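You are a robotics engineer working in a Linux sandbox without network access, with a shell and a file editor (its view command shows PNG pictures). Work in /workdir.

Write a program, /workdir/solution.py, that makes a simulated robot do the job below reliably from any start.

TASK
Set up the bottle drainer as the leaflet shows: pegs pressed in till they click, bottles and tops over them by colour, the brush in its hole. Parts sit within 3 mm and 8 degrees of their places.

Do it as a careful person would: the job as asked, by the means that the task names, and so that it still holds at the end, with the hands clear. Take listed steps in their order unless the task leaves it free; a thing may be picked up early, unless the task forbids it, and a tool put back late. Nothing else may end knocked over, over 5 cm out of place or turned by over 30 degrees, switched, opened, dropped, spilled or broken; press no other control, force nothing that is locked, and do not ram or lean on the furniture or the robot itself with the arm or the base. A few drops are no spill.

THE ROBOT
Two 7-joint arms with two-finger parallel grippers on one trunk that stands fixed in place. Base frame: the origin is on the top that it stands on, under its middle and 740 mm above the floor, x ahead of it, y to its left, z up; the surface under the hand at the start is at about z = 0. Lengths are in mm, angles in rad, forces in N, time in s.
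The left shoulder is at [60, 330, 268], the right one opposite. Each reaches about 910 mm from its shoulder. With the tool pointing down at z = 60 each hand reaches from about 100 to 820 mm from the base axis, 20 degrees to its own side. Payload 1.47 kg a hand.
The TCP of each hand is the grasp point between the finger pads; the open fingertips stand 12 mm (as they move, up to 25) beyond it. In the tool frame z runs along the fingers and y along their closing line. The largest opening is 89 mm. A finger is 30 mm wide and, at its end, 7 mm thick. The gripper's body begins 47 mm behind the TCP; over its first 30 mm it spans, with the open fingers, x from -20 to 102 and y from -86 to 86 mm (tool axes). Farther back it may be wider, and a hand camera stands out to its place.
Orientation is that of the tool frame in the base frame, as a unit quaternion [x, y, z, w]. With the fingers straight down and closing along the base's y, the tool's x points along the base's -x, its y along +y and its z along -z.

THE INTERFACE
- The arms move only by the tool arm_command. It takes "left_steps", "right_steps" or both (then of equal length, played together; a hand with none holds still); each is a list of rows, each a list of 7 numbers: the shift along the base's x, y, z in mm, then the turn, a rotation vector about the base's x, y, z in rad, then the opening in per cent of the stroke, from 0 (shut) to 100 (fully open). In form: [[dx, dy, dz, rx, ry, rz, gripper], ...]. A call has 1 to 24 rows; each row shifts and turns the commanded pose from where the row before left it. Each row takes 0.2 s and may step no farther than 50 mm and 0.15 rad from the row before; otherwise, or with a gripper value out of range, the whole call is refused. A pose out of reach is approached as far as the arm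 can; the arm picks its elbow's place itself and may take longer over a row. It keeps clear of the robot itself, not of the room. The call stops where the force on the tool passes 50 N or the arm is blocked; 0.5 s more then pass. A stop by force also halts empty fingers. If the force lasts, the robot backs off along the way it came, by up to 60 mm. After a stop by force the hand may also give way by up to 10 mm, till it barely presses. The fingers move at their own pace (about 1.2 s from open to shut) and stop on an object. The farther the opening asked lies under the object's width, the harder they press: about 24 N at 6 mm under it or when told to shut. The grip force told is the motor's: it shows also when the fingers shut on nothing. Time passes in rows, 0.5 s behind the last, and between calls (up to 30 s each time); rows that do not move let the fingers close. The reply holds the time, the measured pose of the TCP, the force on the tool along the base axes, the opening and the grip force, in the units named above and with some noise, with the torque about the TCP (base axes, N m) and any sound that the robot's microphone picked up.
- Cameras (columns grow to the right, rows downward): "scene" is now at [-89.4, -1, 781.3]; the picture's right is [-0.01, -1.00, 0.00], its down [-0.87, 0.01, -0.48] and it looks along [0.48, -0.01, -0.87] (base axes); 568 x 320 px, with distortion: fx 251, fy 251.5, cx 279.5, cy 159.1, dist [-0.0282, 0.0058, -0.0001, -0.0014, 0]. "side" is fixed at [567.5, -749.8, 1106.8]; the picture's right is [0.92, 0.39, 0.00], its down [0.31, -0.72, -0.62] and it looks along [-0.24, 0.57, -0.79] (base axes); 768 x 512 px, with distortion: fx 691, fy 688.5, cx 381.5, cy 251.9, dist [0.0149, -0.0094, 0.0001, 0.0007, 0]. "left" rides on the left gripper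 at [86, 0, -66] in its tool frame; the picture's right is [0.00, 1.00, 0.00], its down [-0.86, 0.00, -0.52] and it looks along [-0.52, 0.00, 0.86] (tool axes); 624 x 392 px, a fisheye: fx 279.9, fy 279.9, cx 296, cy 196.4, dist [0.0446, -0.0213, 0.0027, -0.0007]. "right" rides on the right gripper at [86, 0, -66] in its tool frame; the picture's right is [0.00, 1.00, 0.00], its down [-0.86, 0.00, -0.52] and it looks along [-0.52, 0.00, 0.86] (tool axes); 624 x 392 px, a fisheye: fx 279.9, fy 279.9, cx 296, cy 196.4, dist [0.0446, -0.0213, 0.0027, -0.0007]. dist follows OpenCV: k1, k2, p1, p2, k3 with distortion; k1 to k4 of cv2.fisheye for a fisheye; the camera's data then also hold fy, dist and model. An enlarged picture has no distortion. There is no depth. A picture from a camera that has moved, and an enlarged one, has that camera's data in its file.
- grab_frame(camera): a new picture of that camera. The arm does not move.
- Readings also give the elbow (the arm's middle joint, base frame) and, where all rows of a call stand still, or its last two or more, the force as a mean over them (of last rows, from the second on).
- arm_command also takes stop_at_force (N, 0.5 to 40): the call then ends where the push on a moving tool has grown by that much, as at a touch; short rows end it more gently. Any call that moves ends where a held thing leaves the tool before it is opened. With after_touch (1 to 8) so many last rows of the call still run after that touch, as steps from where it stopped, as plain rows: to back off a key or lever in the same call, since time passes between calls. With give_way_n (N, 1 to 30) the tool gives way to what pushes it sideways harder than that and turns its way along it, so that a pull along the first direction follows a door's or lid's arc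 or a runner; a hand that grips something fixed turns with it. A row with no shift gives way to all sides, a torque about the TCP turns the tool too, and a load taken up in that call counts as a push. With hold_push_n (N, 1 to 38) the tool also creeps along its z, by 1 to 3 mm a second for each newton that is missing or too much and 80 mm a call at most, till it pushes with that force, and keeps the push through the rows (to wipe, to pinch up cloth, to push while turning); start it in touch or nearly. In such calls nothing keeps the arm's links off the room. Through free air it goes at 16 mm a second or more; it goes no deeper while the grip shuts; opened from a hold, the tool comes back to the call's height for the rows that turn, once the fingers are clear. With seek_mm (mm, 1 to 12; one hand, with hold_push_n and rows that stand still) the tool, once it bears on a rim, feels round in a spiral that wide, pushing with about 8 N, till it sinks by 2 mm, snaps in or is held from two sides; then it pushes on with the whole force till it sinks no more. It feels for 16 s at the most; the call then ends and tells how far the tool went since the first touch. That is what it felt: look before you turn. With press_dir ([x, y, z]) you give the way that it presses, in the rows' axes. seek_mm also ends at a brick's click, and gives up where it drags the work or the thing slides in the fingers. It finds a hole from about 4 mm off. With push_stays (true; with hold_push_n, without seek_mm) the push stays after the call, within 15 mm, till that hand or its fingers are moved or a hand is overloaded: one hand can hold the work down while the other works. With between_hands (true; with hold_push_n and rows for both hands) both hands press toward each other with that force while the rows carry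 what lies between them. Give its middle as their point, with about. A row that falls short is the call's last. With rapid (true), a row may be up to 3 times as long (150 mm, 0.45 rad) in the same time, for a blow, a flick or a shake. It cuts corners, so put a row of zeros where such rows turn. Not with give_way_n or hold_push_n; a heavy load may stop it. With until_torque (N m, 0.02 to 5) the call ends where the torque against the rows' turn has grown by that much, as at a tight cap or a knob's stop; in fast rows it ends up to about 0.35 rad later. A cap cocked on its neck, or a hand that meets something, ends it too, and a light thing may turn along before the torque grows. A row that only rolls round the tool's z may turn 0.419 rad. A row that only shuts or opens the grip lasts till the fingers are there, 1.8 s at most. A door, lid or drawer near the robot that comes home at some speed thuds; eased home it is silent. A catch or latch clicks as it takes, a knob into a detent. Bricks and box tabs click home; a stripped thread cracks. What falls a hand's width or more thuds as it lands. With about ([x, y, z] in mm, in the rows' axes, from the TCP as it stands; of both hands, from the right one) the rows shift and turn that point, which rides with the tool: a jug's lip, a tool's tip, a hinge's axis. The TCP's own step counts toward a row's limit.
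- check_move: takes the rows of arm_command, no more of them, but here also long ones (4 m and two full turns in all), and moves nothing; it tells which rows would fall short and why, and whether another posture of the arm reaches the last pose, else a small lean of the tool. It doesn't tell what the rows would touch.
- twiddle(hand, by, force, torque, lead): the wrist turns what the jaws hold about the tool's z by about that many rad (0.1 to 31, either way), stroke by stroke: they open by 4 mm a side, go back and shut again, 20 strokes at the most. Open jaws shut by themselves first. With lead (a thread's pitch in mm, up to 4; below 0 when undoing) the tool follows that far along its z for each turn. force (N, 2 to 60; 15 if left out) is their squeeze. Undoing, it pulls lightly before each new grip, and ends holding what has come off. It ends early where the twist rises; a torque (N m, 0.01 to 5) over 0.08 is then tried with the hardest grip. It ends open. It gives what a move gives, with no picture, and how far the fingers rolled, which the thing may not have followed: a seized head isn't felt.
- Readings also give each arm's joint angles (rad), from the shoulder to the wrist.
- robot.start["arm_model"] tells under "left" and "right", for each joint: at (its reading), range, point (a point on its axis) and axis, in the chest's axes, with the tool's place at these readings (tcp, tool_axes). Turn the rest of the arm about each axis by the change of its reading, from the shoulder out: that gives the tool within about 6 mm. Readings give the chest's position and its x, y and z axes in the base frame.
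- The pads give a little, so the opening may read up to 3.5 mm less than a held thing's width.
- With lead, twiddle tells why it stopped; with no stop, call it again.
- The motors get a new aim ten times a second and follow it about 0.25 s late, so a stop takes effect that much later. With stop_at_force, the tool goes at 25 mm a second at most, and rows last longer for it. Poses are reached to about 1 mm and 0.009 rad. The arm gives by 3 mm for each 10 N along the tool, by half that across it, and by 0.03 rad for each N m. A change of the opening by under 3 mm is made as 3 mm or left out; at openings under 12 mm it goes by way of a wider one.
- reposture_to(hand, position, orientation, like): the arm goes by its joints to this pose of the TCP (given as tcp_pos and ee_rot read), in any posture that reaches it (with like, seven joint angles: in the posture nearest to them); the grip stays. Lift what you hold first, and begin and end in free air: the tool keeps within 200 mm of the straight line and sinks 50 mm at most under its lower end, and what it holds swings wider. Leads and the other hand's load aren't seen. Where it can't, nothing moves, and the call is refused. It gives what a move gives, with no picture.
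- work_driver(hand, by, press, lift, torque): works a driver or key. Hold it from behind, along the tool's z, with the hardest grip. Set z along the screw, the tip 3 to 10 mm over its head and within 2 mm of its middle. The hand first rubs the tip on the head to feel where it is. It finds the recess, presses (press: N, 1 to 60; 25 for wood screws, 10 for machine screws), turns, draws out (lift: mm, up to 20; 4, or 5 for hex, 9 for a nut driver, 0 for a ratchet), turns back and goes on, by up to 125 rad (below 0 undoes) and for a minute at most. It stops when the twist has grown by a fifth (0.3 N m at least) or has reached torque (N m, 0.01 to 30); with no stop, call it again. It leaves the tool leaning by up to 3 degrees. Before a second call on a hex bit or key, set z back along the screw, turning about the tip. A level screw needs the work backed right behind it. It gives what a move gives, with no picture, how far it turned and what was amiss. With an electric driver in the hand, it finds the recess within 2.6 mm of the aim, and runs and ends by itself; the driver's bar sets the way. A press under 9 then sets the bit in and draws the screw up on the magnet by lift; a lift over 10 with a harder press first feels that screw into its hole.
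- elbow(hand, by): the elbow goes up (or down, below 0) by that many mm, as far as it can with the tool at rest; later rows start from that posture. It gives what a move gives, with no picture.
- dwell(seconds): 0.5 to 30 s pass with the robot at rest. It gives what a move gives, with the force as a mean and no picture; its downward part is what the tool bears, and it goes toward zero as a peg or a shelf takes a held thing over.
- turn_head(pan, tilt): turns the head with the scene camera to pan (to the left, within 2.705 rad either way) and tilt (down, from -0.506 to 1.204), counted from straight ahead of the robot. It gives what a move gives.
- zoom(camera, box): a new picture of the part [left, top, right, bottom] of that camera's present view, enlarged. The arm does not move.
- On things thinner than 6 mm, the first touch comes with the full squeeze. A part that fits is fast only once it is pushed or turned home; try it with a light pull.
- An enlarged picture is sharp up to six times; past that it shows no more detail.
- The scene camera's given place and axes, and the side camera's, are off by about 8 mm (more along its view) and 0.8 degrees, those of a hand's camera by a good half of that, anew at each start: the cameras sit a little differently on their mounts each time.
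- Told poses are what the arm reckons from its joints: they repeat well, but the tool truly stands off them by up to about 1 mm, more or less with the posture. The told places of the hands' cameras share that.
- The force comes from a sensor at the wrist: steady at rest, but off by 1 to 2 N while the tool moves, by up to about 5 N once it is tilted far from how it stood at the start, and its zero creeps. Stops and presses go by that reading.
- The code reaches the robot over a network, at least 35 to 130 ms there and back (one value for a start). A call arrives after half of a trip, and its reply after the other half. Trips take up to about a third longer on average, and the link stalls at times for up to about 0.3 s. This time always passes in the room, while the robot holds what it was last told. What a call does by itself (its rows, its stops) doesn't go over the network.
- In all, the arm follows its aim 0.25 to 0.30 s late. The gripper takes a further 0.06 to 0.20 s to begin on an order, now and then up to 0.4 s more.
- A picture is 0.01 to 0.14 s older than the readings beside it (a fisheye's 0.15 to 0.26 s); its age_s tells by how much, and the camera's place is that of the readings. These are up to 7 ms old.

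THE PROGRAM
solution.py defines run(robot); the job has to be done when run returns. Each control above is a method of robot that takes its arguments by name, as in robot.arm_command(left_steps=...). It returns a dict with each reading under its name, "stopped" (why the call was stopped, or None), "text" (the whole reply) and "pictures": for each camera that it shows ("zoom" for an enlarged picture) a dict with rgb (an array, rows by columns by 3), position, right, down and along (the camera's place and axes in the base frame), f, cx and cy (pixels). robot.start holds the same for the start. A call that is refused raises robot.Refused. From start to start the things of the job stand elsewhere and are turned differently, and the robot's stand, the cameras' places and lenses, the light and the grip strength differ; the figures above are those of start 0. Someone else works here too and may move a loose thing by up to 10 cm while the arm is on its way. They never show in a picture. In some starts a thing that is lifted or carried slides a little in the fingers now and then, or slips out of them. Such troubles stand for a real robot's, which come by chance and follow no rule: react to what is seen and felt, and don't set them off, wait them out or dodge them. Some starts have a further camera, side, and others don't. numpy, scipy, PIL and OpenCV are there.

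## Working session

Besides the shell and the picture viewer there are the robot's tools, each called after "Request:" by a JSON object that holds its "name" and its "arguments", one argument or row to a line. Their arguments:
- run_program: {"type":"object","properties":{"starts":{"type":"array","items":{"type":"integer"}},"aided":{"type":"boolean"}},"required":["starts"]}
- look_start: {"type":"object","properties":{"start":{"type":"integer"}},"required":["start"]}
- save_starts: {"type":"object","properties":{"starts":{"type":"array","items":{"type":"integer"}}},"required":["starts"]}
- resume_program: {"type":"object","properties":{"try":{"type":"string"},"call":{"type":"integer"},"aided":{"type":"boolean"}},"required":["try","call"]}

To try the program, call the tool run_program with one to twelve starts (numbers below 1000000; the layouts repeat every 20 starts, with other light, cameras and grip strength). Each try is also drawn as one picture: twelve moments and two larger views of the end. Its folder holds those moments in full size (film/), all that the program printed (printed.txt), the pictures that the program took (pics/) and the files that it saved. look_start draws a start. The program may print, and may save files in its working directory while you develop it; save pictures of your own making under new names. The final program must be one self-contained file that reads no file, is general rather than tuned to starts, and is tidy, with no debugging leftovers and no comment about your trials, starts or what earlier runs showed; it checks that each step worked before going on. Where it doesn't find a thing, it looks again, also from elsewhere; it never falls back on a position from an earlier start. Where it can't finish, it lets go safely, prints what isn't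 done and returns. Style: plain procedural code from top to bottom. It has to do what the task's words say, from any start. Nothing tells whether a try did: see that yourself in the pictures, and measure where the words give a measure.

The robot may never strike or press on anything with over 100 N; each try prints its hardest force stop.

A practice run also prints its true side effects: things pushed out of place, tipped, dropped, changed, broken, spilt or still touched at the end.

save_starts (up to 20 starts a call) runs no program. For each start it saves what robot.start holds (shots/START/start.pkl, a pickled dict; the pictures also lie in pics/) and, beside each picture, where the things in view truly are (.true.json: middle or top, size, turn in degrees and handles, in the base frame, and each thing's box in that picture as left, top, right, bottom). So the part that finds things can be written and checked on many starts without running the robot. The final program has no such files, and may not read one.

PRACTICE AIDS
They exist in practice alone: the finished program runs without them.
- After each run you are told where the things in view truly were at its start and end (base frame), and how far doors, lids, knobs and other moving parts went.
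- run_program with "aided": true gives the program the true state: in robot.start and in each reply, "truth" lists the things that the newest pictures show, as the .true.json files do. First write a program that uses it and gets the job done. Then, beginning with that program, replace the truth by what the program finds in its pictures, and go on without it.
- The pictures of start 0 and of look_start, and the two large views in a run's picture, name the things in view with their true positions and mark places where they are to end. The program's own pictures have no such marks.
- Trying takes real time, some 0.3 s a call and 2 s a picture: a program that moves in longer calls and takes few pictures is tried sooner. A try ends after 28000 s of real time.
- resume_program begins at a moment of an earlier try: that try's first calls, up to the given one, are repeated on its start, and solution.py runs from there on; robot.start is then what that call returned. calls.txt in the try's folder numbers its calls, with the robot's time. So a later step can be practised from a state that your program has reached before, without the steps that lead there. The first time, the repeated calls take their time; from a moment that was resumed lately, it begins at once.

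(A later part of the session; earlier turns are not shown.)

Request:
{"name": "run_program", "arguments": {
  "starts": [149,152,153,154,155,156,157,158,159,160,161,162]
}}

```text
start 149: the program ran to its end; ended at 1694 s after 739 calls; force stops 0; side effects: none; picture: runs/042_start149/film.png
truly, at the start (base frame, mm): drainer base middle [262.0, 77.0, 14.0], turned 15.0 degrees; pink baby bottle middle [303.0, -286.0, 57.0], turned -87.0 degrees; pink bottle top middle [387.0, -194.0, 30.0], turned -87.0 degrees; green baby bottle middle [391.0, -282.0, 57.0], turned -87.0 degrees; green bottle top middle [116.0, -246.0, 26.0], turned 12.0 degrees; blue baby bottle middle [195.0, -315.0, 57.0], turned -111.0 degrees; blue bottle top middle [299.0, -198.0, 30.0], turned -87.0 degrees; teat brush middle [389.0, 352.0, 79.0], turned -82.0 degrees; long peg middle [297.0, 395.0, 54.0], turned -82.0 degrees; long peg middle [305.0, 340.0, 54.0], turned -82.0 degrees; long peg middle [312.0, 286.0, 54.0], turned -82.0 degrees; short peg middle [186.0, 412.0, 11.0], turned -171.0 degrees; short peg middle [237.0, 354.0, 11.0], turned -135.0 degrees; short peg middle [223.0, 274.0, 24.0], turned -82.0 degrees; drainer leaflet middle [560.0, 24.0, 133.0], turned -90.0 degrees; cream tray middle [301.0, -242.0, 6.0], turned -87.0 degrees
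truly, at the end (base frame, mm): drainer base middle [260.0, 80.0, 14.0], turned 14.0 degrees; pink baby bottle middle [303.0, -286.0, 57.0], turned -87.0 degrees; pink bottle top middle [387.0, -194.0, 30.0], turned -87.0 degrees; green baby bottle middle [391.0, -282.0, 57.0], turned -87.0 degrees; green bottle top middle [116.0, -246.0, 26.0], turned 12.0 degrees; blue baby bottle middle [195.0, -315.0, 57.0], turned -111.0 degrees; blue bottle top middle [299.0, -198.0, 30.0], turned -87.0 degrees; teat brush middle [394.0, 370.0, 79.0], turned -77.0 degrees; long peg middle [222.0, 108.0, 64.0], turned 174.0 degrees; long peg middle [300.0, 127.0, 63.0], turned -80.0 degrees; long peg middle [144.0, 88.0, 63.0], turned -84.0 degrees; short peg middle [179.0, 408.0, 11.0], turned -76.0 degrees; short peg middle [240.0, 34.0, 34.0], turned 0.0 degrees; short peg middle [163.0, 15.0, 34.0], turned -87.0 degrees; glass brush middle [300.0, -735.0, 99.0], turned -90.0 degrees; yellow tea towel middle [238.0, -537.0, 28.0], its own corners [[235.0, -580.0, 1.0], [206.0, -658.0, 1.0], [288.0, -542.0, 1.0], [284.0, -402.0, 1.0]], 19% lying open
short peg in hole 6: the fingers did not shut on the short peg
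short peg in hole 6: the fingers did not shut on the short peg
short peg in hole 6: the fingers did not shut on the short peg
short peg in hole 6: there is no way to take the short peg
short peg in hole 6: there is no way to take the short peg
short peg in hole 6: there is no way to take the short peg
short peg in hole 6: there is no way to take the short peg
short peg in hole 6: there is no way to take the short peg
short peg in hole 6: there is no way to take the short peg
short peg in hole 6: there is no way to take the short peg
short peg in hole 6: there is no way to take the short peg
short peg in hole 6: there is no way to take the short peg
short peg in hole 6: there is no way to take the short peg
short peg in hole 6: there is no way to take the short peg
short peg in hole 6: there is no way to take the short peg
short peg in hole 6: there is no way to take the short peg
short peg in hole 6: there is no way to take the short peg
short peg in hole 6: there is no way to take the short peg
Not done: short peg in hole 6, pink bottle, green bottle, blue bottle, pink top, green top, blue top, yellow brush

start 152: the program ran to its end; ended at 1390 s after 907 calls; force stops 0; side effects: none; picture: runs/042_start152/film.png
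truly, at the start (base frame, mm): drainer base middle [302.0, 8.0, 14.0], turned 158.0 degrees; pink baby bottle middle [345.0, -357.0, 57.0], turned -90.0 degrees; pink bottle top middle [433.0, -269.0, 30.0], turned -90.0 degrees; green baby bottle middle [433.0, -357.0, 57.0], turned -90.0 degrees; green bottle top middle [269.0, -244.0, 30.0], turned -175.0 degrees; blue baby bottle middle [181.0, -386.0, 53.0], turned -122.0 degrees; blue bottle top middle [345.0, -269.0, 30.0], turned -90.0 degrees; teat brush middle [441.0, 300.0, 79.0], turned -85.0 degrees; long peg middle [351.0, 347.0, 54.0], turned -85.0 degrees; long peg middle [356.0, 292.0, 54.0], turned -85.0 degrees; long peg middle [361.0, 238.0, 54.0], turned -85.0 degrees; short peg middle [256.0, 306.0, 11.0], turned -18.0 degrees; short peg middle [303.0, 268.0, 11.0], turned -56.0 degrees; short peg middle [271.0, 230.0, 24.0], turned -85.0 degrees; grey tray middle [346.0, 292.0, 13.0], turned -85.0 degrees; drainer leaflet middle [615.0, -15.0, 133.0], turned -90.0 degrees
truly, at the end (base frame, mm): drainer base middle [301.0, 9.0, 14.0], turned 159.0 degrees; pink baby bottle middle [390.0, -65.0, 80.0], turned -89.0 degrees; pink bottle top middle [418.0, 7.0, 53.0], turned 0.0 degrees; green baby bottle middle [316.0, -35.0, 80.0], turned -104.0 degrees; green bottle top middle [345.0, 36.0, 53.0], turned -98.0 degrees; blue baby bottle middle [241.0, -6.0, 80.0], turned -120.0 degrees; blue bottle top middle [270.0, 66.0, 53.0], turned -44.0 degrees; teat brush middle [189.0, 54.0, 82.0], turned -41.0 degrees; long peg middle [316.0, -35.0, 63.0], turned 156.0 degrees; long peg middle [242.0, -6.0, 63.0], turned -84.0 degrees; long peg middle [391.0, -64.0, 63.0], turned -85.0 degrees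; short peg middle [269.0, 65.0, 33.0], turned 92.0 degrees; short peg middle [344.0, 36.0, 33.0], turned 103.0 degrees; short peg middle [418.0, 6.0, 34.0], turned -99.0 degrees; yellow tea towel middle [288.0, -587.0, 28.0], its own corners [[285.0, -630.0, 1.0], [256.0, -708.0, 1.0], [338.0, -592.0, 1.0], [334.0, -452.0, 1.0]], 19% lying open; orange t-shirt middle [158.0, 714.0, 32.0], its own corners (two of the hem, then the upper outer ends) [[71.0, 706.0, 2.0], [144.0, 719.0, 1.0], [204.0, 616.0, 1.0], [100.0, 790.0, 1.0]], the middle of its top edge [246.0, 691.0, 2.0], 21% lying open
The drainer is set up.

start 153: the program ran to its end; ended at 1505 s after 967 calls; force stops 0; side effects: none; picture: runs/042_start153/film.png
truly, at the start (base frame, mm): drainer base middle [315.0, -228.0, 14.0], turned -23.0 degrees; pink baby bottle middle [340.0, -554.0, 57.0], turned -90.0 degrees; pink bottle top middle [428.0, -466.0, 30.0], turned -90.0 degrees; green baby bottle middle [428.0, -554.0, 57.0], turned -90.0 degrees; green bottle top middle [228.0, -462.0, 30.0], turned -172.0 degrees; blue baby bottle middle [53.0, -523.0, 53.0], turned 32.0 degrees; blue bottle top middle [340.0, -466.0, 30.0], turned -90.0 degrees; teat brush middle [435.0, 80.0, 79.0], turned -90.0 degrees; long peg middle [350.0, 135.0, 54.0], turned -90.0 degrees; long peg middle [350.0, 80.0, 54.0], turned -90.0 degrees; long peg middle [350.0, 25.0, 54.0], turned -90.0 degrees; short peg middle [235.0, 160.0, 11.0], turned -18.0 degrees; short peg middle [220.0, 78.0, 11.0], turned -131.0 degrees; short peg middle [260.0, 25.0, 24.0], turned -90.0 degrees; drainer leaflet middle [611.0, -152.0, 133.0], turned -90.0 degrees; grey tray middle [340.0, 80.0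, 13.0], turned -90.0 degrees
truly, at the end (base frame, mm): drainer base middle [312.0, -228.0, 14.0], turned -23.0 degrees; pink baby bottle middle [225.0, -151.0, 80.0], turned -91.0 degrees; pink bottle top middle [196.0, -220.0, 53.0], turned 15.0 degrees; green baby bottle middle [300.0, -183.0, 80.0], turned -89.0 degrees; green bottle top middle [270.0, -252.0, 53.0], turned 158.0 degrees; blue baby bottle middle [372.0, -214.0, 80.0], turned -118.0 degrees; blue bottle top middle [343.0, -285.0, 53.0], turned -135.0 degrees; teat brush middle [422.0, -276.0, 82.0], turned -134.0 degrees; long peg middle [299.0, -183.0, 63.0], turned -45.0 degrees; long peg middle [372.0, -214.0, 63.0], turned -90.0 degrees; long peg middle [226.0, -151.0, 64.0], turned -90.0 degrees; short peg middle [342.0, -284.0, 33.0], turned -16.0 degrees; short peg middle [269.0, -252.0, 33.0], turned -119.0 degrees; short peg middle [196.0, -221.0, 33.0], turned -105.0 degrees; orange t-shirt middle [158.0, 514.0, 32.0], its own corners (two of the hem, then the upper outer ends) [[71.0, 506.0, 2.0], [144.0, 519.0, 1.0], [204.0, 416.0, 1.0], [100.0, 590.0, 1.0]], the middle of its top edge [246.0, 491.0, 2.0], 21% lying open; cream tray middle [340.0, -510.0, 6.0], turned -90.0 degrees
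short peg in hole 6: the right hand does not get over that place
The drainer is set up.

start 154: the program ran to its end; ended at 1430 s after 925 calls; force stops 0; side effects: none; picture: runs/042_start154/film.png
truly, at the start (base frame, mm): drainer base middle [328.0, 88.0, 14.0], turned -25.0 degrees; pink baby bottle middle [334.0, -251.0, 57.0], turned -92.0 degrees; pink bottle top middle [426.0, -167.0, 30.0], turned -92.0 degrees; green baby bottle middle [422.0, -255.0, 57.0], turned -92.0 degrees; green bottle top middle [250.0, -160.0, 30.0], turned -92.0 degrees; blue baby bottle middle [125.0, -226.0, 53.0], turned -40.0 degrees; blue bottle top middle [338.0, -163.0, 30.0], turned -92.0 degrees; teat brush middle [435.0, 380.0, 79.0], turned -90.0 degrees; long peg middle [350.0, 435.0, 54.0], turned -90.0 degrees; long peg middle [350.0, 380.0, 54.0], turned -90.0 degrees; long peg middle [350.0, 325.0, 54.0], turned -90.0 degrees; short peg middle [283.0, 443.0, 11.0], turned -37.0 degrees; short peg middle [223.0, 370.0, 11.0], turned -34.0 degrees; short peg middle [260.0, 325.0, 24.0], turned -90.0 degrees; grey tray middle [340.0, 380.0, 13.0], turned -90.0 degrees; drainer leaflet middle [615.0, 85.0, 133.0], turned -90.0 degrees
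truly, at the end (base frame, mm): drainer base middle [322.0, 92.0, 14.0], turned -26.0 degrees; pink baby bottle middle [239.0, 172.0, 80.0], turned -92.0 degrees; pink bottle top middle [206.0, 104.0, 53.0], turned -18.0 degrees; green baby bottle middle [310.0, 138.0, 80.0], turned 176.0 degrees; green bottle top middle [278.0, 69.0, 53.0], turned 149.0 degrees; blue baby bottle middle [384.0, 102.0, 80.0], turned -145.0 degrees; blue bottle top middle [350.0, 35.0, 53.0], turned -2.0 degrees; teat brush middle [431.0, 40.0, 82.0], turned -150.0 degrees; long peg middle [311.0, 138.0, 64.0], turned -165.0 degrees; long peg middle [383.0, 103.0, 63.0], turned -90.0 degrees; long peg middle [239.0, 173.0, 63.0], turned -90.0 degrees; short peg middle [278.0, 69.0, 33.0], turned -121.0 degrees; short peg middle [350.0, 35.0, 33.0], turned -149.0 degrees; short peg middle [206.0, 104.0, 33.0], turned -135.0 degrees; glass brush middle [350.0, -685.0, 99.0], turned -90.0 degrees; steel beaker middle [265.0, -685.0, 57.0], turned -90.0 degrees
The drainer is set up.

start 155: the program ran to its end; ended at 1390 s after 969 calls; force stops 0; side effects: none; picture: runs/042_start155/film.png
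truly, at the start (base frame, mm): drainer base middle [298.0, 134.0, 14.0], turned 35.0 degrees; pink baby bottle middle [357.0, -201.0, 57.0], turned -91.0 degrees; pink bottle top middle [446.0, -115.0, 30.0], turned -91.0 degrees; green baby bottle middle [445.0, -203.0, 57.0], turned -91.0 degrees; green bottle top middle [64.0, -129.0, 26.0], turned -55.0 degrees; blue baby bottle middle [277.0, -184.0, 57.0], turned -81.0 degrees; blue bottle top middle [358.0, -113.0, 30.0], turned -91.0 degrees; teat brush middle [443.0, 442.0, 79.0], turned -85.0 degrees; long peg middle [353.0, 489.0, 54.0], turned -85.0 degrees; long peg middle [358.0, 435.0, 54.0], turned -85.0 degrees; long peg middle [363.0, 380.0, 54.0], turned -85.0 degrees; short peg middle [298.0, 516.0, 11.0], turned 7.0 degrees; short peg middle [291.0, 442.0, 11.0], turned -102.0 degrees; short peg middle [274.0, 372.0, 24.0], turned -85.0 degrees; drainer leaflet middle [615.0, 135.0, 133.0], turned -90.0 degrees; cream tray middle [358.0, -157.0, 6.0], turned -91.0 degrees
truly, at the end (base frame, mm): drainer base middle [294.0, 137.0, 14.0], turned 34.0 degrees; pink baby bottle middle [183.0, 105.0, 80.0], turned -91.0 degrees; pink bottle top middle [226.0, 43.0, 53.0], turned -46.0 degrees; green baby bottle middle [249.0, 149.0, 80.0], turned -127.0 degrees; green bottle top middle [292.0, 88.0, 53.0], turned -116.0 degrees; blue baby bottle middle [315.0, 194.0, 80.0], turned 9.0 degrees; blue bottle top middle [358.0, 132.0, 53.0], turned 30.0 degrees; teat brush middle [393.0, 204.0, 82.0], turned -87.0 degrees; long peg middle [249.0, 150.0, 63.0], turned -82.0 degrees; long peg middle [316.0, 195.0, 63.0], turned -87.0 degrees; long peg middle [183.0, 105.0, 63.0], turned -82.0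 degrees; short peg middle [358.0, 132.0, 33.0], turned 45.0 degrees; short peg middle [292.0, 87.0, 33.0], turned 0.0 degrees; short peg middle [225.0, 42.0, 33.0], turned 169.0 degrees; glass brush middle [350.0, -635.0, 99.0], turned -90.0 degrees; steel beaker middle [265.0, -635.0, 57.0], turned -90.0 degrees
The drainer is set up.

start 156: the program ran to its end; ended at 1320 s after 858 calls; force stops 0; side effects: none; picture: runs/042_start156/film.png
truly, at the start (base frame, mm): drainer base middle [294.0, 60.0, 14.0], turned -3.0 degrees; pink baby bottle middle [342.0, -275.0, 57.0], turned -92.0 degrees; pink bottle top middle [433.0, -190.0, 30.0], turned -92.0 degrees; green baby bottle middle [430.0, -278.0, 57.0], turned -92.0 degrees; green bottle top middle [124.0, -172.0, 26.0], turned -69.0 degrees; blue baby bottle middle [177.0, -257.0, 53.0], turned -7.0 degrees; blue bottle top middle [345.0, -187.0, 30.0], turned -92.0 degrees; teat brush middle [444.0, 386.0, 79.0], turned -88.0 degrees; long peg middle [357.0, 438.0, 54.0], turned -88.0 degrees; long peg middle [359.0, 383.0, 54.0], turned -88.0 degrees; long peg middle [361.0, 328.0, 54.0], turned -88.0 degrees; short peg middle [316.0, 455.0, 11.0], turned 178.0 degrees; short peg middle [322.0, 344.0, 11.0], turned -132.0 degrees; short peg middle [271.0, 325.0, 24.0], turned -88.0 degrees; drainer leaflet middle [613.0, 125.0, 133.0], turned -91.0 degrees; grey tray middle [349.0, 383.0, 13.0], turned -88.0 degrees
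truly, at the end (base frame, mm): drainer base middle [291.0, 64.0, 14.0], turned -3.0 degrees; pink baby bottle middle [184.0, 107.0, 80.0], turned -92.0 degrees; pink bottle top middle [179.0, 31.0, 53.0], turned -62.0 degrees; green baby bottle middle [262.0, 101.0, 80.0], turned -166.0 degrees; green bottle top middle [260.0, 26.0, 53.0], turned 156.0 degrees; blue baby bottle middle [342.0, 97.0, 80.0], turned -6.0 degrees; blue bottle top middle [338.0, 21.0, 53.0], turned -167.0 degrees; teat brush middle [410.0, 57.0, 82.0], turned -89.0 degrees; long peg middle [263.0, 102.0, 63.0], turned 168.0 degrees; long peg middle [343.0, 97.0, 63.0], turned -89.0 degrees; long peg middle [183.0, 106.0, 63.0], turned -89.0 degrees; short peg middle [259.0, 26.0, 33.0], turned -46.0 degrees; short peg middle [338.0, 21.0, 33.0], turned -121.0 degrees; short peg middle [179.0, 30.0, 34.0], turned -133.0 degrees; glass brush middle [350.0, -685.0, 99.0], turned -90.0 degrees; steel beaker middle [265.0, -685.0, 57.0], turned -90.0 degrees
The drainer is set up.

start 157: the program ran to its end; ended at 1324 s after 857 calls; force stops 0; side effects: none; picture: runs/042_start157/film.png
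truly, at the start (base frame, mm): drainer base middle [293.0, 80.0, 14.0], turned -125.0 degrees; pink baby bottle middle [356.0, -252.0, 57.0], turned -91.0 degrees; pink bottle top middle [445.0, -166.0, 30.0], turned -91.0 degrees; green baby bottle middle [444.0, -254.0, 57.0], turned -91.0 degrees; green bottle top middle [250.0, -154.0, 30.0], turned 82.0 degrees; blue baby bottle middle [163.0, -209.0, 53.0], turned 80.0 degrees; blue bottle top middle [357.0, -164.0, 30.0], turned -91.0 degrees; teat brush middle [433.0, 389.0, 79.0], turned -87.0 degrees; long peg middle [345.0, 439.0, 54.0], turned -87.0 degrees; long peg middle [349.0, 384.0, 54.0], turned -87.0 degrees; long peg middle [352.0, 329.0, 54.0], turned -87.0 degrees; short peg middle [223.0, 429.0, 11.0], turned -58.0 degrees; short peg middle [278.0, 382.0, 11.0], turned -79.0 degrees; short peg middle [262.0, 324.0, 24.0], turned -87.0 degrees; grey tray middle [339.0, 383.0, 13.0], turned -87.0 degrees; drainer leaflet middle [615.0, 85.0, 133.0], turned -90.0 degrees
truly, at the end (base frame, mm): drainer base middle [288.0, 83.0, 14.0], turned -125.0 degrees; pink baby bottle middle [380.0, 152.0, 80.0], turned -91.0 degrees; pink bottle top middle [319.0, 196.0, 53.0], turned -106.0 degrees; green baby bottle middle [335.0, 87.0, 80.0], turned -135.0 degrees; green bottle top middle [273.0, 131.0, 53.0], turned 80.0 degrees; blue baby bottle middle [289.0, 22.0, 80.0], turned 79.0 degrees; blue bottle top middle [228.0, 67.0, 53.0], turned -16.0 degrees; teat brush middle [219.0, -15.0, 82.0], turned 106.0 degrees; long peg middle [335.0, 87.0, 64.0], turned -86.0 degrees; long peg middle [289.0, 22.0, 63.0], turned -87.0 degrees; long peg middle [381.0, 153.0, 63.0], turned -87.0 degrees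; short peg middle [273.0, 131.0, 33.0], turned 90.0 degrees; short peg middle [227.0, 65.0, 34.0], turned -119.0 degrees; short peg middle [319.0, 196.0, 34.0], turned 34.0 degrees; glass brush middle [350.0, -685.0, 99.0], turned -90.0 degrees; steel beaker middle [265.0, -685.0, 57.0], turned -90.0 degrees
short peg in hole 4: the fingers met something on their way to the short peg
The drainer is set up.

start 158: the program ran to its end; ended at 1263 s after 856 calls; force stops 0; side effects: none; picture: runs/042_start158/film.png
truly, at the start (base frame, mm): drainer base middle [309.0, 87.0, 14.0], turned 108.0 degrees; pink baby bottle middle [340.0, -254.0, 57.0], turned -90.0 degrees; pink bottle top middle [428.0, -166.0, 30.0], turned -90.0 degrees; green baby bottle middle [428.0, -254.0, 57.0], turned -90.0 degrees; green bottle top middle [167.0, -189.0, 26.0], turned 170.0 degrees; blue baby bottle middle [227.0, -288.0, 57.0], turned 41.0 degrees; blue bottle top middle [340.0, -166.0, 30.0], turned -90.0 degrees; teat brush middle [439.0, 391.0, 79.0], turned -85.0 degrees; long peg middle [349.0, 438.0, 54.0], turned -85.0 degrees; long peg middle [354.0, 384.0, 54.0], turned -85.0 degrees; long peg middle [359.0, 329.0, 54.0], turned -85.0 degrees; short peg middle [234.0, 390.0, 11.0], turned -151.0 degrees; short peg middle [265.0, 375.0, 24.0], turned -85.0 degrees; short peg middle [270.0, 320.0, 24.0], turned -85.0 degrees; grey tray middle [344.0, 383.0, 13.0], turned -85.0 degrees; cream tray middle [340.0, -210.0, 6.0], turned -90.0 degrees
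truly, at the end (base frame, mm): drainer base middle [305.0, 90.0, 14.0], turned 107.0 degrees; pink baby bottle middle [304.0, -25.0, 80.0], turned -90.0 degrees; pink bottle top middle [376.0, -3.0, 53.0], turned -85.0 degrees; green baby bottle middle [280.0, 50.0, 80.0], turned -6.0 degrees; green bottle top middle [352.0, 74.0, 53.0], turned 169.0 degrees; blue baby bottle middle [256.0, 127.0, 80.0], turned 116.0 degrees; blue bottle top middle [329.0, 150.0, 53.0], turned -135.0 degrees; teat brush middle [269.0, 205.0, 82.0], turned -131.0 degrees; long peg middle [280.0, 51.0, 63.0], turned -178.0 degrees; long peg middle [256.0, 127.0, 63.0], turned -176.0 degrees; long peg middle [304.0, -25.0, 63.0], turned -88.0 degrees; short peg middle [328.0, 150.0, 33.0], turned 72.0 degrees; short peg middle [352.0, 74.0, 33.0], turned -75.0 degrees; short peg middle [376.0, -3.0, 33.0], turned -71.0 degrees; glass brush middle [350.0, -685.0, 99.0], turned -90.0 degrees; steel beaker middle [265.0, -685.0, 57.0], turned -90.0 degrees
green top: the fingers met something on their way to the top
The drainer is set up.

start 159: the program ran to its end; ended at 1270 s after 856 calls; force stops 0; side effects: none; picture: runs/042_start159/film.png
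truly, at the start (base frame, mm): drainer base middle [249.0, 32.0, 14.0], turned 42.0 degrees; pink baby bottle middle [290.0, -304.0, 57.0], turned -90.0 degrees; pink bottle top middle [378.0, -216.0, 30.0], turned -90.0 degrees; green baby bottle middle [378.0, -304.0, 57.0], turned -90.0 degrees; green bottle top middle [58.0, -226.0, 26.0], turned -87.0 degrees; blue baby bottle middle [206.0, -333.0, 57.0], turned -141.0 degrees; blue bottle top middle [290.0, -216.0, 30.0], turned -90.0 degrees; teat brush middle [385.0, 337.0, 79.0], turned -92.0 degrees; long peg middle [302.0, 396.0, 54.0], turned -92.0 degrees; long peg middle [300.0, 341.0, 54.0], turned -92.0 degrees; long peg middle [297.0, 286.0, 54.0], turned -92.0 degrees; short peg middle [216.0, 380.0, 11.0], turned 168.0 degrees; short peg middle [181.0, 319.0, 11.0], turned -163.0 degrees; short peg middle [207.0, 290.0, 24.0], turned -92.0 degrees; drainer leaflet middle [555.0, 2.0, 133.0], turned -90.0 degrees; grey tray middle [290.0, 341.0, 13.0], turned -92.0 degrees
truly, at the end (base frame, mm): drainer base middle [245.0, 35.0, 14.0], turned 41.0 degrees; pink baby bottle middle [138.0, -11.0, 80.0], turned -90.0 degrees; pink bottle top middle [188.0, -69.0, 53.0], turned -165.0 degrees; green baby bottle middle [200.0, 41.0, 80.0], turned 75.0 degrees; green bottle top middle [249.0, -17.0, 53.0], turned -177.0 degrees; blue baby bottle middle [259.0, 94.0, 80.0], turned -129.0 degrees; blue bottle top middle [309.0, 37.0, 53.0], turned -120.0 degrees; teat brush middle [335.0, 114.0, 82.0], turned -93.0 degrees; long peg middle [199.0, 42.0, 63.0], turned 133.0 degrees; long peg middle [259.0, 94.0, 64.0], turned -94.0 degrees; long peg middle [139.0, -11.0, 63.0], turned -93.0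 degrees; short peg middle [309.0, 37.0, 33.0], turned -13.0 degrees; short peg middle [249.0, -15.0, 33.0], turned 46.0 degrees; short peg middle [189.0, -68.0, 34.0], turned -92.0 degrees; glass brush middle [300.0, -735.0, 99.0], turned -90.0 degrees; yellow tea towel middle [238.0, -537.0, 28.0], its own corners [[235.0, -580.0, 1.0], [206.0, -658.0, 1.0], [288.0, -542.0, 1.0], [284.0, -402.0, 1.0]], 19% lying open
The drainer is set up.

start 160: the program ran to its end; ended at 1560 s after 1022 calls; force stops 1, the hardest at 50 N; side effects: none; picture: runs/042_start160/film.png
truly, at the start (base frame, mm): drainer base middle [294.0, -50.0, 14.0], turned -176.0 degrees; pink baby bottle middle [347.0, -344.0, 57.0], turned -78.0 degrees; pink bottle top middle [414.0, -239.0, 30.0], turned -78.0 degrees; green baby bottle middle [433.0, -325.0, 57.0], turned -78.0 degrees; green bottle top middle [214.0, -265.0, 30.0], turned -129.0 degrees; blue baby bottle middle [241.0, -365.0, 57.0], turned 169.0 degrees; blue bottle top middle [328.0, -258.0, 30.0], turned -78.0 degrees; teat brush middle [446.0, 292.0, 79.0], turned -87.0 degrees; long peg middle [358.0, 343.0, 54.0], turned -87.0 degrees; long peg middle [361.0, 288.0, 54.0], turned -87.0 degrees; long peg middle [363.0, 233.0, 54.0], turned -87.0 degrees; short peg middle [253.0, 364.0, 11.0], turned -19.0 degrees; short peg middle [225.0, 310.0, 11.0], turned 104.0 degrees; short peg middle [273.0, 229.0, 24.0], turned -87.0 degrees; cream tray middle [338.0, -301.0, 6.0], turned -78.0 degrees; drainer leaflet middle [615.0, -37.0, 133.0], turned -91.0 degrees
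truly, at the end (base frame, mm): drainer base middle [293.0, -49.0, 14.0], turned -176.0 degrees; pink baby bottle middle [405.0, -79.0, 80.0], turned -80.0 degrees; pink bottle top middle [400.0, -2.0, 53.0], turned -77.0 degrees; green baby bottle middle [324.0, -82.0, 80.0], turned -92.0 degrees; green bottle top middle [320.0, -6.0, 53.0], turned -99.0 degrees; blue baby bottle middle [245.0, -88.0, 80.0], turned 169.0 degrees; blue bottle top middle [240.0, -11.0, 53.0], turned -33.0 degrees; teat brush middle [172.0, -56.0, 82.0], turned -43.0 degrees; long peg middle [325.0, -82.0, 63.0], turned -27.0 degrees; long peg middle [245.0, -88.0, 63.0], turned -87.0 degrees; long peg middle [405.0, -77.0, 63.0], turned -88.0 degrees; short peg middle [240.0, -12.0, 33.0], turned 105.0 degrees; short peg middle [320.0, -7.0, 33.0], turned 75.0 degrees; short peg middle [400.0, -1.0, 34.0], turned -102.0 degrees; yellow tea towel middle [288.0, -587.0, 28.0], its own corners [[285.0, -630.0, 1.0], [256.0, -708.0, 1.0], [338.0, -592.0, 1.0], [334.0, -452.0, 1.0]], 19% lying open; orange t-shirt middle [158.0, 714.0, 32.0], its own corners (two of the hem, then the upper outer ends) [[71.0, 706.0, 2.0], [144.0, 719.0, 1.0], [204.0, 616.0, 1.0], [100.0, 790.0, 1.0]], the middle of its top edge [246.0, 691.0, 2.0], 21% lying open
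short peg in hole 5: the fingers did not shut on the short peg
The drainer is set up.

start 161: the program ran to its end; ended at 1446 s after 949 calls; force stops 0; side effects: none; picture: runs/042_start161/film.png
truly, at the start (base frame, mm): drainer base middle [385.0, 42.0, 14.0], turned -88.0 degrees; pink baby bottle middle [337.0, -326.0, 57.0], turned -86.0 degrees; pink bottle top middle [418.0, -232.0, 30.0], turned -86.0 degrees; green baby bottle middle [425.0, -320.0, 57.0], turned -86.0 degrees; green bottle top middle [230.0, -233.0, 30.0], turned 75.0 degrees; blue baby bottle middle [225.0, -321.0, 57.0], turned 107.0 degrees; blue bottle top middle [330.0, -238.0, 30.0], turned -86.0 degrees; teat brush middle [435.0, 330.0, 79.0], turned -90.0 degrees; long peg middle [350.0, 385.0, 54.0], turned -90.0 degrees; long peg middle [350.0, 330.0, 54.0], turned -90.0 degrees; long peg middle [350.0, 275.0, 54.0], turned -90.0 degrees; short peg middle [260.0, 385.0, 24.0], turned -90.0 degrees; short peg middle [257.0, 357.0, 11.0], turned -45.0 degrees; short peg middle [260.0, 275.0, 24.0], turned -90.0 degrees; drainer leaflet middle [609.0, 22.0, 133.0], turned -88.0 degrees; cream tray middle [334.0, -282.0, 6.0], turned -86.0 degrees
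truly, at the end (base frame, mm): drainer base middle [380.0, 46.0, 14.0], turned -87.0 degrees; pink baby bottle middle [411.0, 157.0, 80.0], turned -89.0 degrees; pink bottle top middle [335.0, 154.0, 53.0], turned -25.0 degrees; green baby bottle middle [415.0, 76.0, 80.0], turned -84.0 degrees; green bottle top middle [339.0, 74.0, 53.0], turned -165.0 degrees; blue baby bottle middle [419.0, -4.0, 80.0], turned -147.0 degrees; blue bottle top middle [344.0, -6.0, 53.0], turned -78.0 degrees; teat brush middle [386.0, -74.0, 82.0], turned -165.0 degrees; long peg middle [415.0, 77.0, 64.0], turned -90.0 degrees; long peg middle [419.0, -3.0, 63.0], turned -165.0 degrees; long peg middle [411.0, 157.0, 64.0], turned -89.0 degrees; short peg middle [339.0, 74.0, 33.0], turned 136.0 degrees; short peg middle [343.0, -6.0, 33.0], turned -179.0 degrees; short peg middle [335.0, 154.0, 34.0], turned 1.0 degrees; glass brush middle [350.0, -735.0, 99.0], turned -90.0 degrees; yellow tea towel middle [288.0, -537.0, 28.0], its own corners [[285.0, -580.0, 1.0], [256.0, -658.0, 1.0], [338.0, -542.0, 1.0], [334.0, -402.0, 1.0]], 19% lying open
short peg in hole 6: the right hand does not get over that place
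The drainer is set up.

start 162: the program ran to its end; ended at 1288 s after 851 calls; force stops 0; side effects: none; picture: runs/042_start162/film.png
truly, at the start (base frame, mm): drainer base middle [278.0, 49.0, 14.0], turned -132.0 degrees; pink baby bottle middle [293.0, -311.0, 57.0], turned -91.0 degrees; pink bottle top middle [381.0, -224.0, 30.0], turned -91.0 degrees; green baby bottle middle [381.0, -312.0, 57.0], turned -91.0 degrees; green bottle top middle [119.0, -233.0, 26.0], turned 71.0 degrees; blue baby bottle middle [182.0, -343.0, 57.0], turned -4.0 degrees; blue bottle top middle [293.0, -223.0, 30.0], turned -91.0 degrees; teat brush middle [385.0, 330.0, 79.0], turned -90.0 degrees; long peg middle [300.0, 385.0, 54.0], turned -90.0 degrees; long peg middle [300.0, 330.0, 54.0], turned -90.0 degrees; long peg middle [300.0, 275.0, 54.0], turned -90.0 degrees; short peg middle [255.0, 370.0, 11.0], turned 132.0 degrees; short peg middle [210.0, 330.0, 24.0], turned -90.0 degrees; short peg middle [210.0, 275.0, 24.0], turned -90.0 degrees; grey tray middle [290.0, 330.0, 13.0], turned -90.0 degrees; drainer leaflet middle [559.0, 3.0, 133.0], turned -89.0 degrees
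truly, at the end (base frame, mm): drainer base middle [272.0, 52.0, 14.0], turned -131.0 degrees; pink baby bottle middle [371.0, 111.0, 80.0], turned -90.0 degrees; pink bottle top middle [315.0, 162.0, 53.0], turned 85.0 degrees; green baby bottle middle [318.0, 50.0, 80.0], turned -143.0 degrees; green bottle top middle [261.0, 101.0, 53.0], turned -178.0 degrees; blue baby bottle middle [266.0, -9.0, 80.0], turned 57.0 degrees; blue bottle top middle [210.0, 41.0, 53.0], turned -16.0 degrees; teat brush middle [193.0, -37.0, 82.0], turned -89.0 degrees; long peg middle [319.0, 51.0, 63.0], turned -90.0 degrees; long peg middle [267.0, -9.0, 63.0], turned -90.0 degrees; long peg middle [372.0, 111.0, 63.0], turned -89.0 degrees; short peg middle [209.0, 41.0, 33.0], turned -150.0 degrees; short peg middle [262.0, 101.0, 34.0], turned -90.0 degrees; short peg middle [315.0, 161.0, 33.0], turned -89.0 degrees; glass brush middle [300.0, -735.0, 99.0], turned -90.0 degrees; yellow tea towel middle [238.0, -537.0, 28.0], its own corners [[235.0, -580.0, 1.0], [206.0, -658.0, 1.0], [288.0, -542.0, 1.0], [284.0, -403.0, 1.0]], 19% lying open
The drainer is set up.
```

```bash
cd /workdir && md5sum solution.py && wc -l solution.py src/*.py && ls runs | tail -20
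```

```text
f4347583700a33747761c9db7b98121a  solution.py
  1917 solution.py
   229 src/a_head.py
    76 src/b_camera.py
   171 src/c_motion.py
   143 src/d_fit.py
   217 src/e_find.py
   438 src/f_plan.py
   176 src/g_look.py
   238 src/h_hands.py
   229 src/i_job.py
    17 src/x1.py
     7 src/x2.py
    30 src/x5.py
     9 src/x6.py
    38 src/x7.py
    27 src/x8.py
     8 src/x9.py
    96 src/x_dbg.py
    31 src/x_drop.py
    32 src/x_exp.py
    14 src/x_res.py
  4143 total
040_start148
040_start149
040_start150
040_start151
041_start140
041_start146
041_start147
041_start149
042_start149
042_start152
042_start153
042_start154
042_start155
042_start156
042_start157
042_start158
042_start159
042_start160
042_start161
042_start162
```

```bash
cd /workdir && ls runs/042_start149 && cat runs/042_start149/printed.txt && ls runs/042_start149/pics | wc -l && tail -80 runs/042_start149/calls.txt | cut -c1-200
```

```text
calls.txt
film
film.png
pics
printed.txt
solution.py
short peg in hole 6: the fingers did not shut on the short peg
short peg in hole 6: the fingers did not shut on the short peg
short peg in hole 6: the fingers did not shut on the short peg
short peg in hole 6: there is no way to take the short peg
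short peg in hole 6: there is no way to take the short peg
short peg in hole 6: there is no way to take the short peg
short peg in hole 6: there is no way to take the short peg
short peg in hole 6: there is no way to take the short peg
short peg in hole 6: there is no way to take the short peg
short peg in hole 6: there is no way to take the short peg
short peg in hole 6: there is no way to take the short peg
short peg in hole 6: there is no way to take the short peg
short peg in hole 6: there is no way to take the short peg
short peg in hole 6: there is no way to take the short peg
short peg in hole 6: there is no way to take the short peg
short peg in hole 6: there is no way to take the short peg
short peg in hole 6: there is no way to take the short peg
short peg in hole 6: there is no way to take the short peg
Not done: short peg in hole 6, pink bottle, green bottle, blue bottle, pink top, green top, blue top, yellow brush
274
660 1440.7 s check_move
661 1444.9 s arm_command
662 1445.0 s zoom
663 1452.9 s check_move
664 1458.3 s arm_command
665 1460.2 s arm_command
666 1460.3 s zoom
667 1460.4 s check_move
668 1464.6 s arm_command
669 1464.7 s zoom
670 1482.5 s arm_command
671 1482.6 s check_move
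672 1488.0 s arm_command
673 1489.8 s arm_command
674 1490.0 s zoom
675 1490.1 s check_move
676 1494.3 s arm_command
677 1494.4 s zoom
678 1502.7 s check_move
679 1508.1 s arm_command
680 1509.9 s arm_command
681 1510.0 s zoom
682 1510.1 s check_move
683 1514.3 s arm_command
684 1514.4 s zoom
685 1522.3 s check_move
686 1527.7 s arm_command
687 1529.5 s arm_command
688 1529.6 s zoom
689 1529.7 s check_move
690 1534.0 s arm_command
691 1534.1 s zoom
692 1551.9 s arm_command
693 1552.1 s check_move
694 1557.5 s arm_command
695 1559.3 s arm_command
696 1559.4 s zoom
697 1559.5 s check_move
698 1563.8 s arm_command
699 1563.9 s zoom
700 1571.8 s check_move
701 1577.2 s arm_command
702 1579.0 s arm_command
703 1579.2 s zoom
704 1579.3 s check_move
705 1583.5 s arm_command
706 1583.6 s zoom
707 1590.7 s check_move
708 1596.1 s arm_command
709 1597.9 s arm_command
710 1598.0 s zoom
711 1598.2 s check_move
712 1602.3 s arm_command
713 1602.5 s zoom
714 1618.3 s arm_command
715 1618.5 s check_move
716 1623.9 s arm_command
717 1625.7 s arm_command
718 1625.8 s zoom
719 1625.9 s check_move
720 1630.1 s arm_command
721 1630.2 s zoom
722 1638.8 s check_move
723 1644.2 s arm_command
724 1646.0 s arm_command
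725 1646.1 s zoom
726 1646.2 s check_move
727 1650.4 s arm_command
728 1650.6 s zoom
729 1658.6 s check_move
730 1664.0 s arm_command
731 1665.8 s arm_command
732 1666.0 s zoom
733 1666.1 s check_move
734 1670.3 s arm_command
735 1670.4 s zoom
736 1690.2 s arm_command
737 1691.0 s arm_command
738 1691.8 s arm_command
739 1693.7 s reposture_to
```

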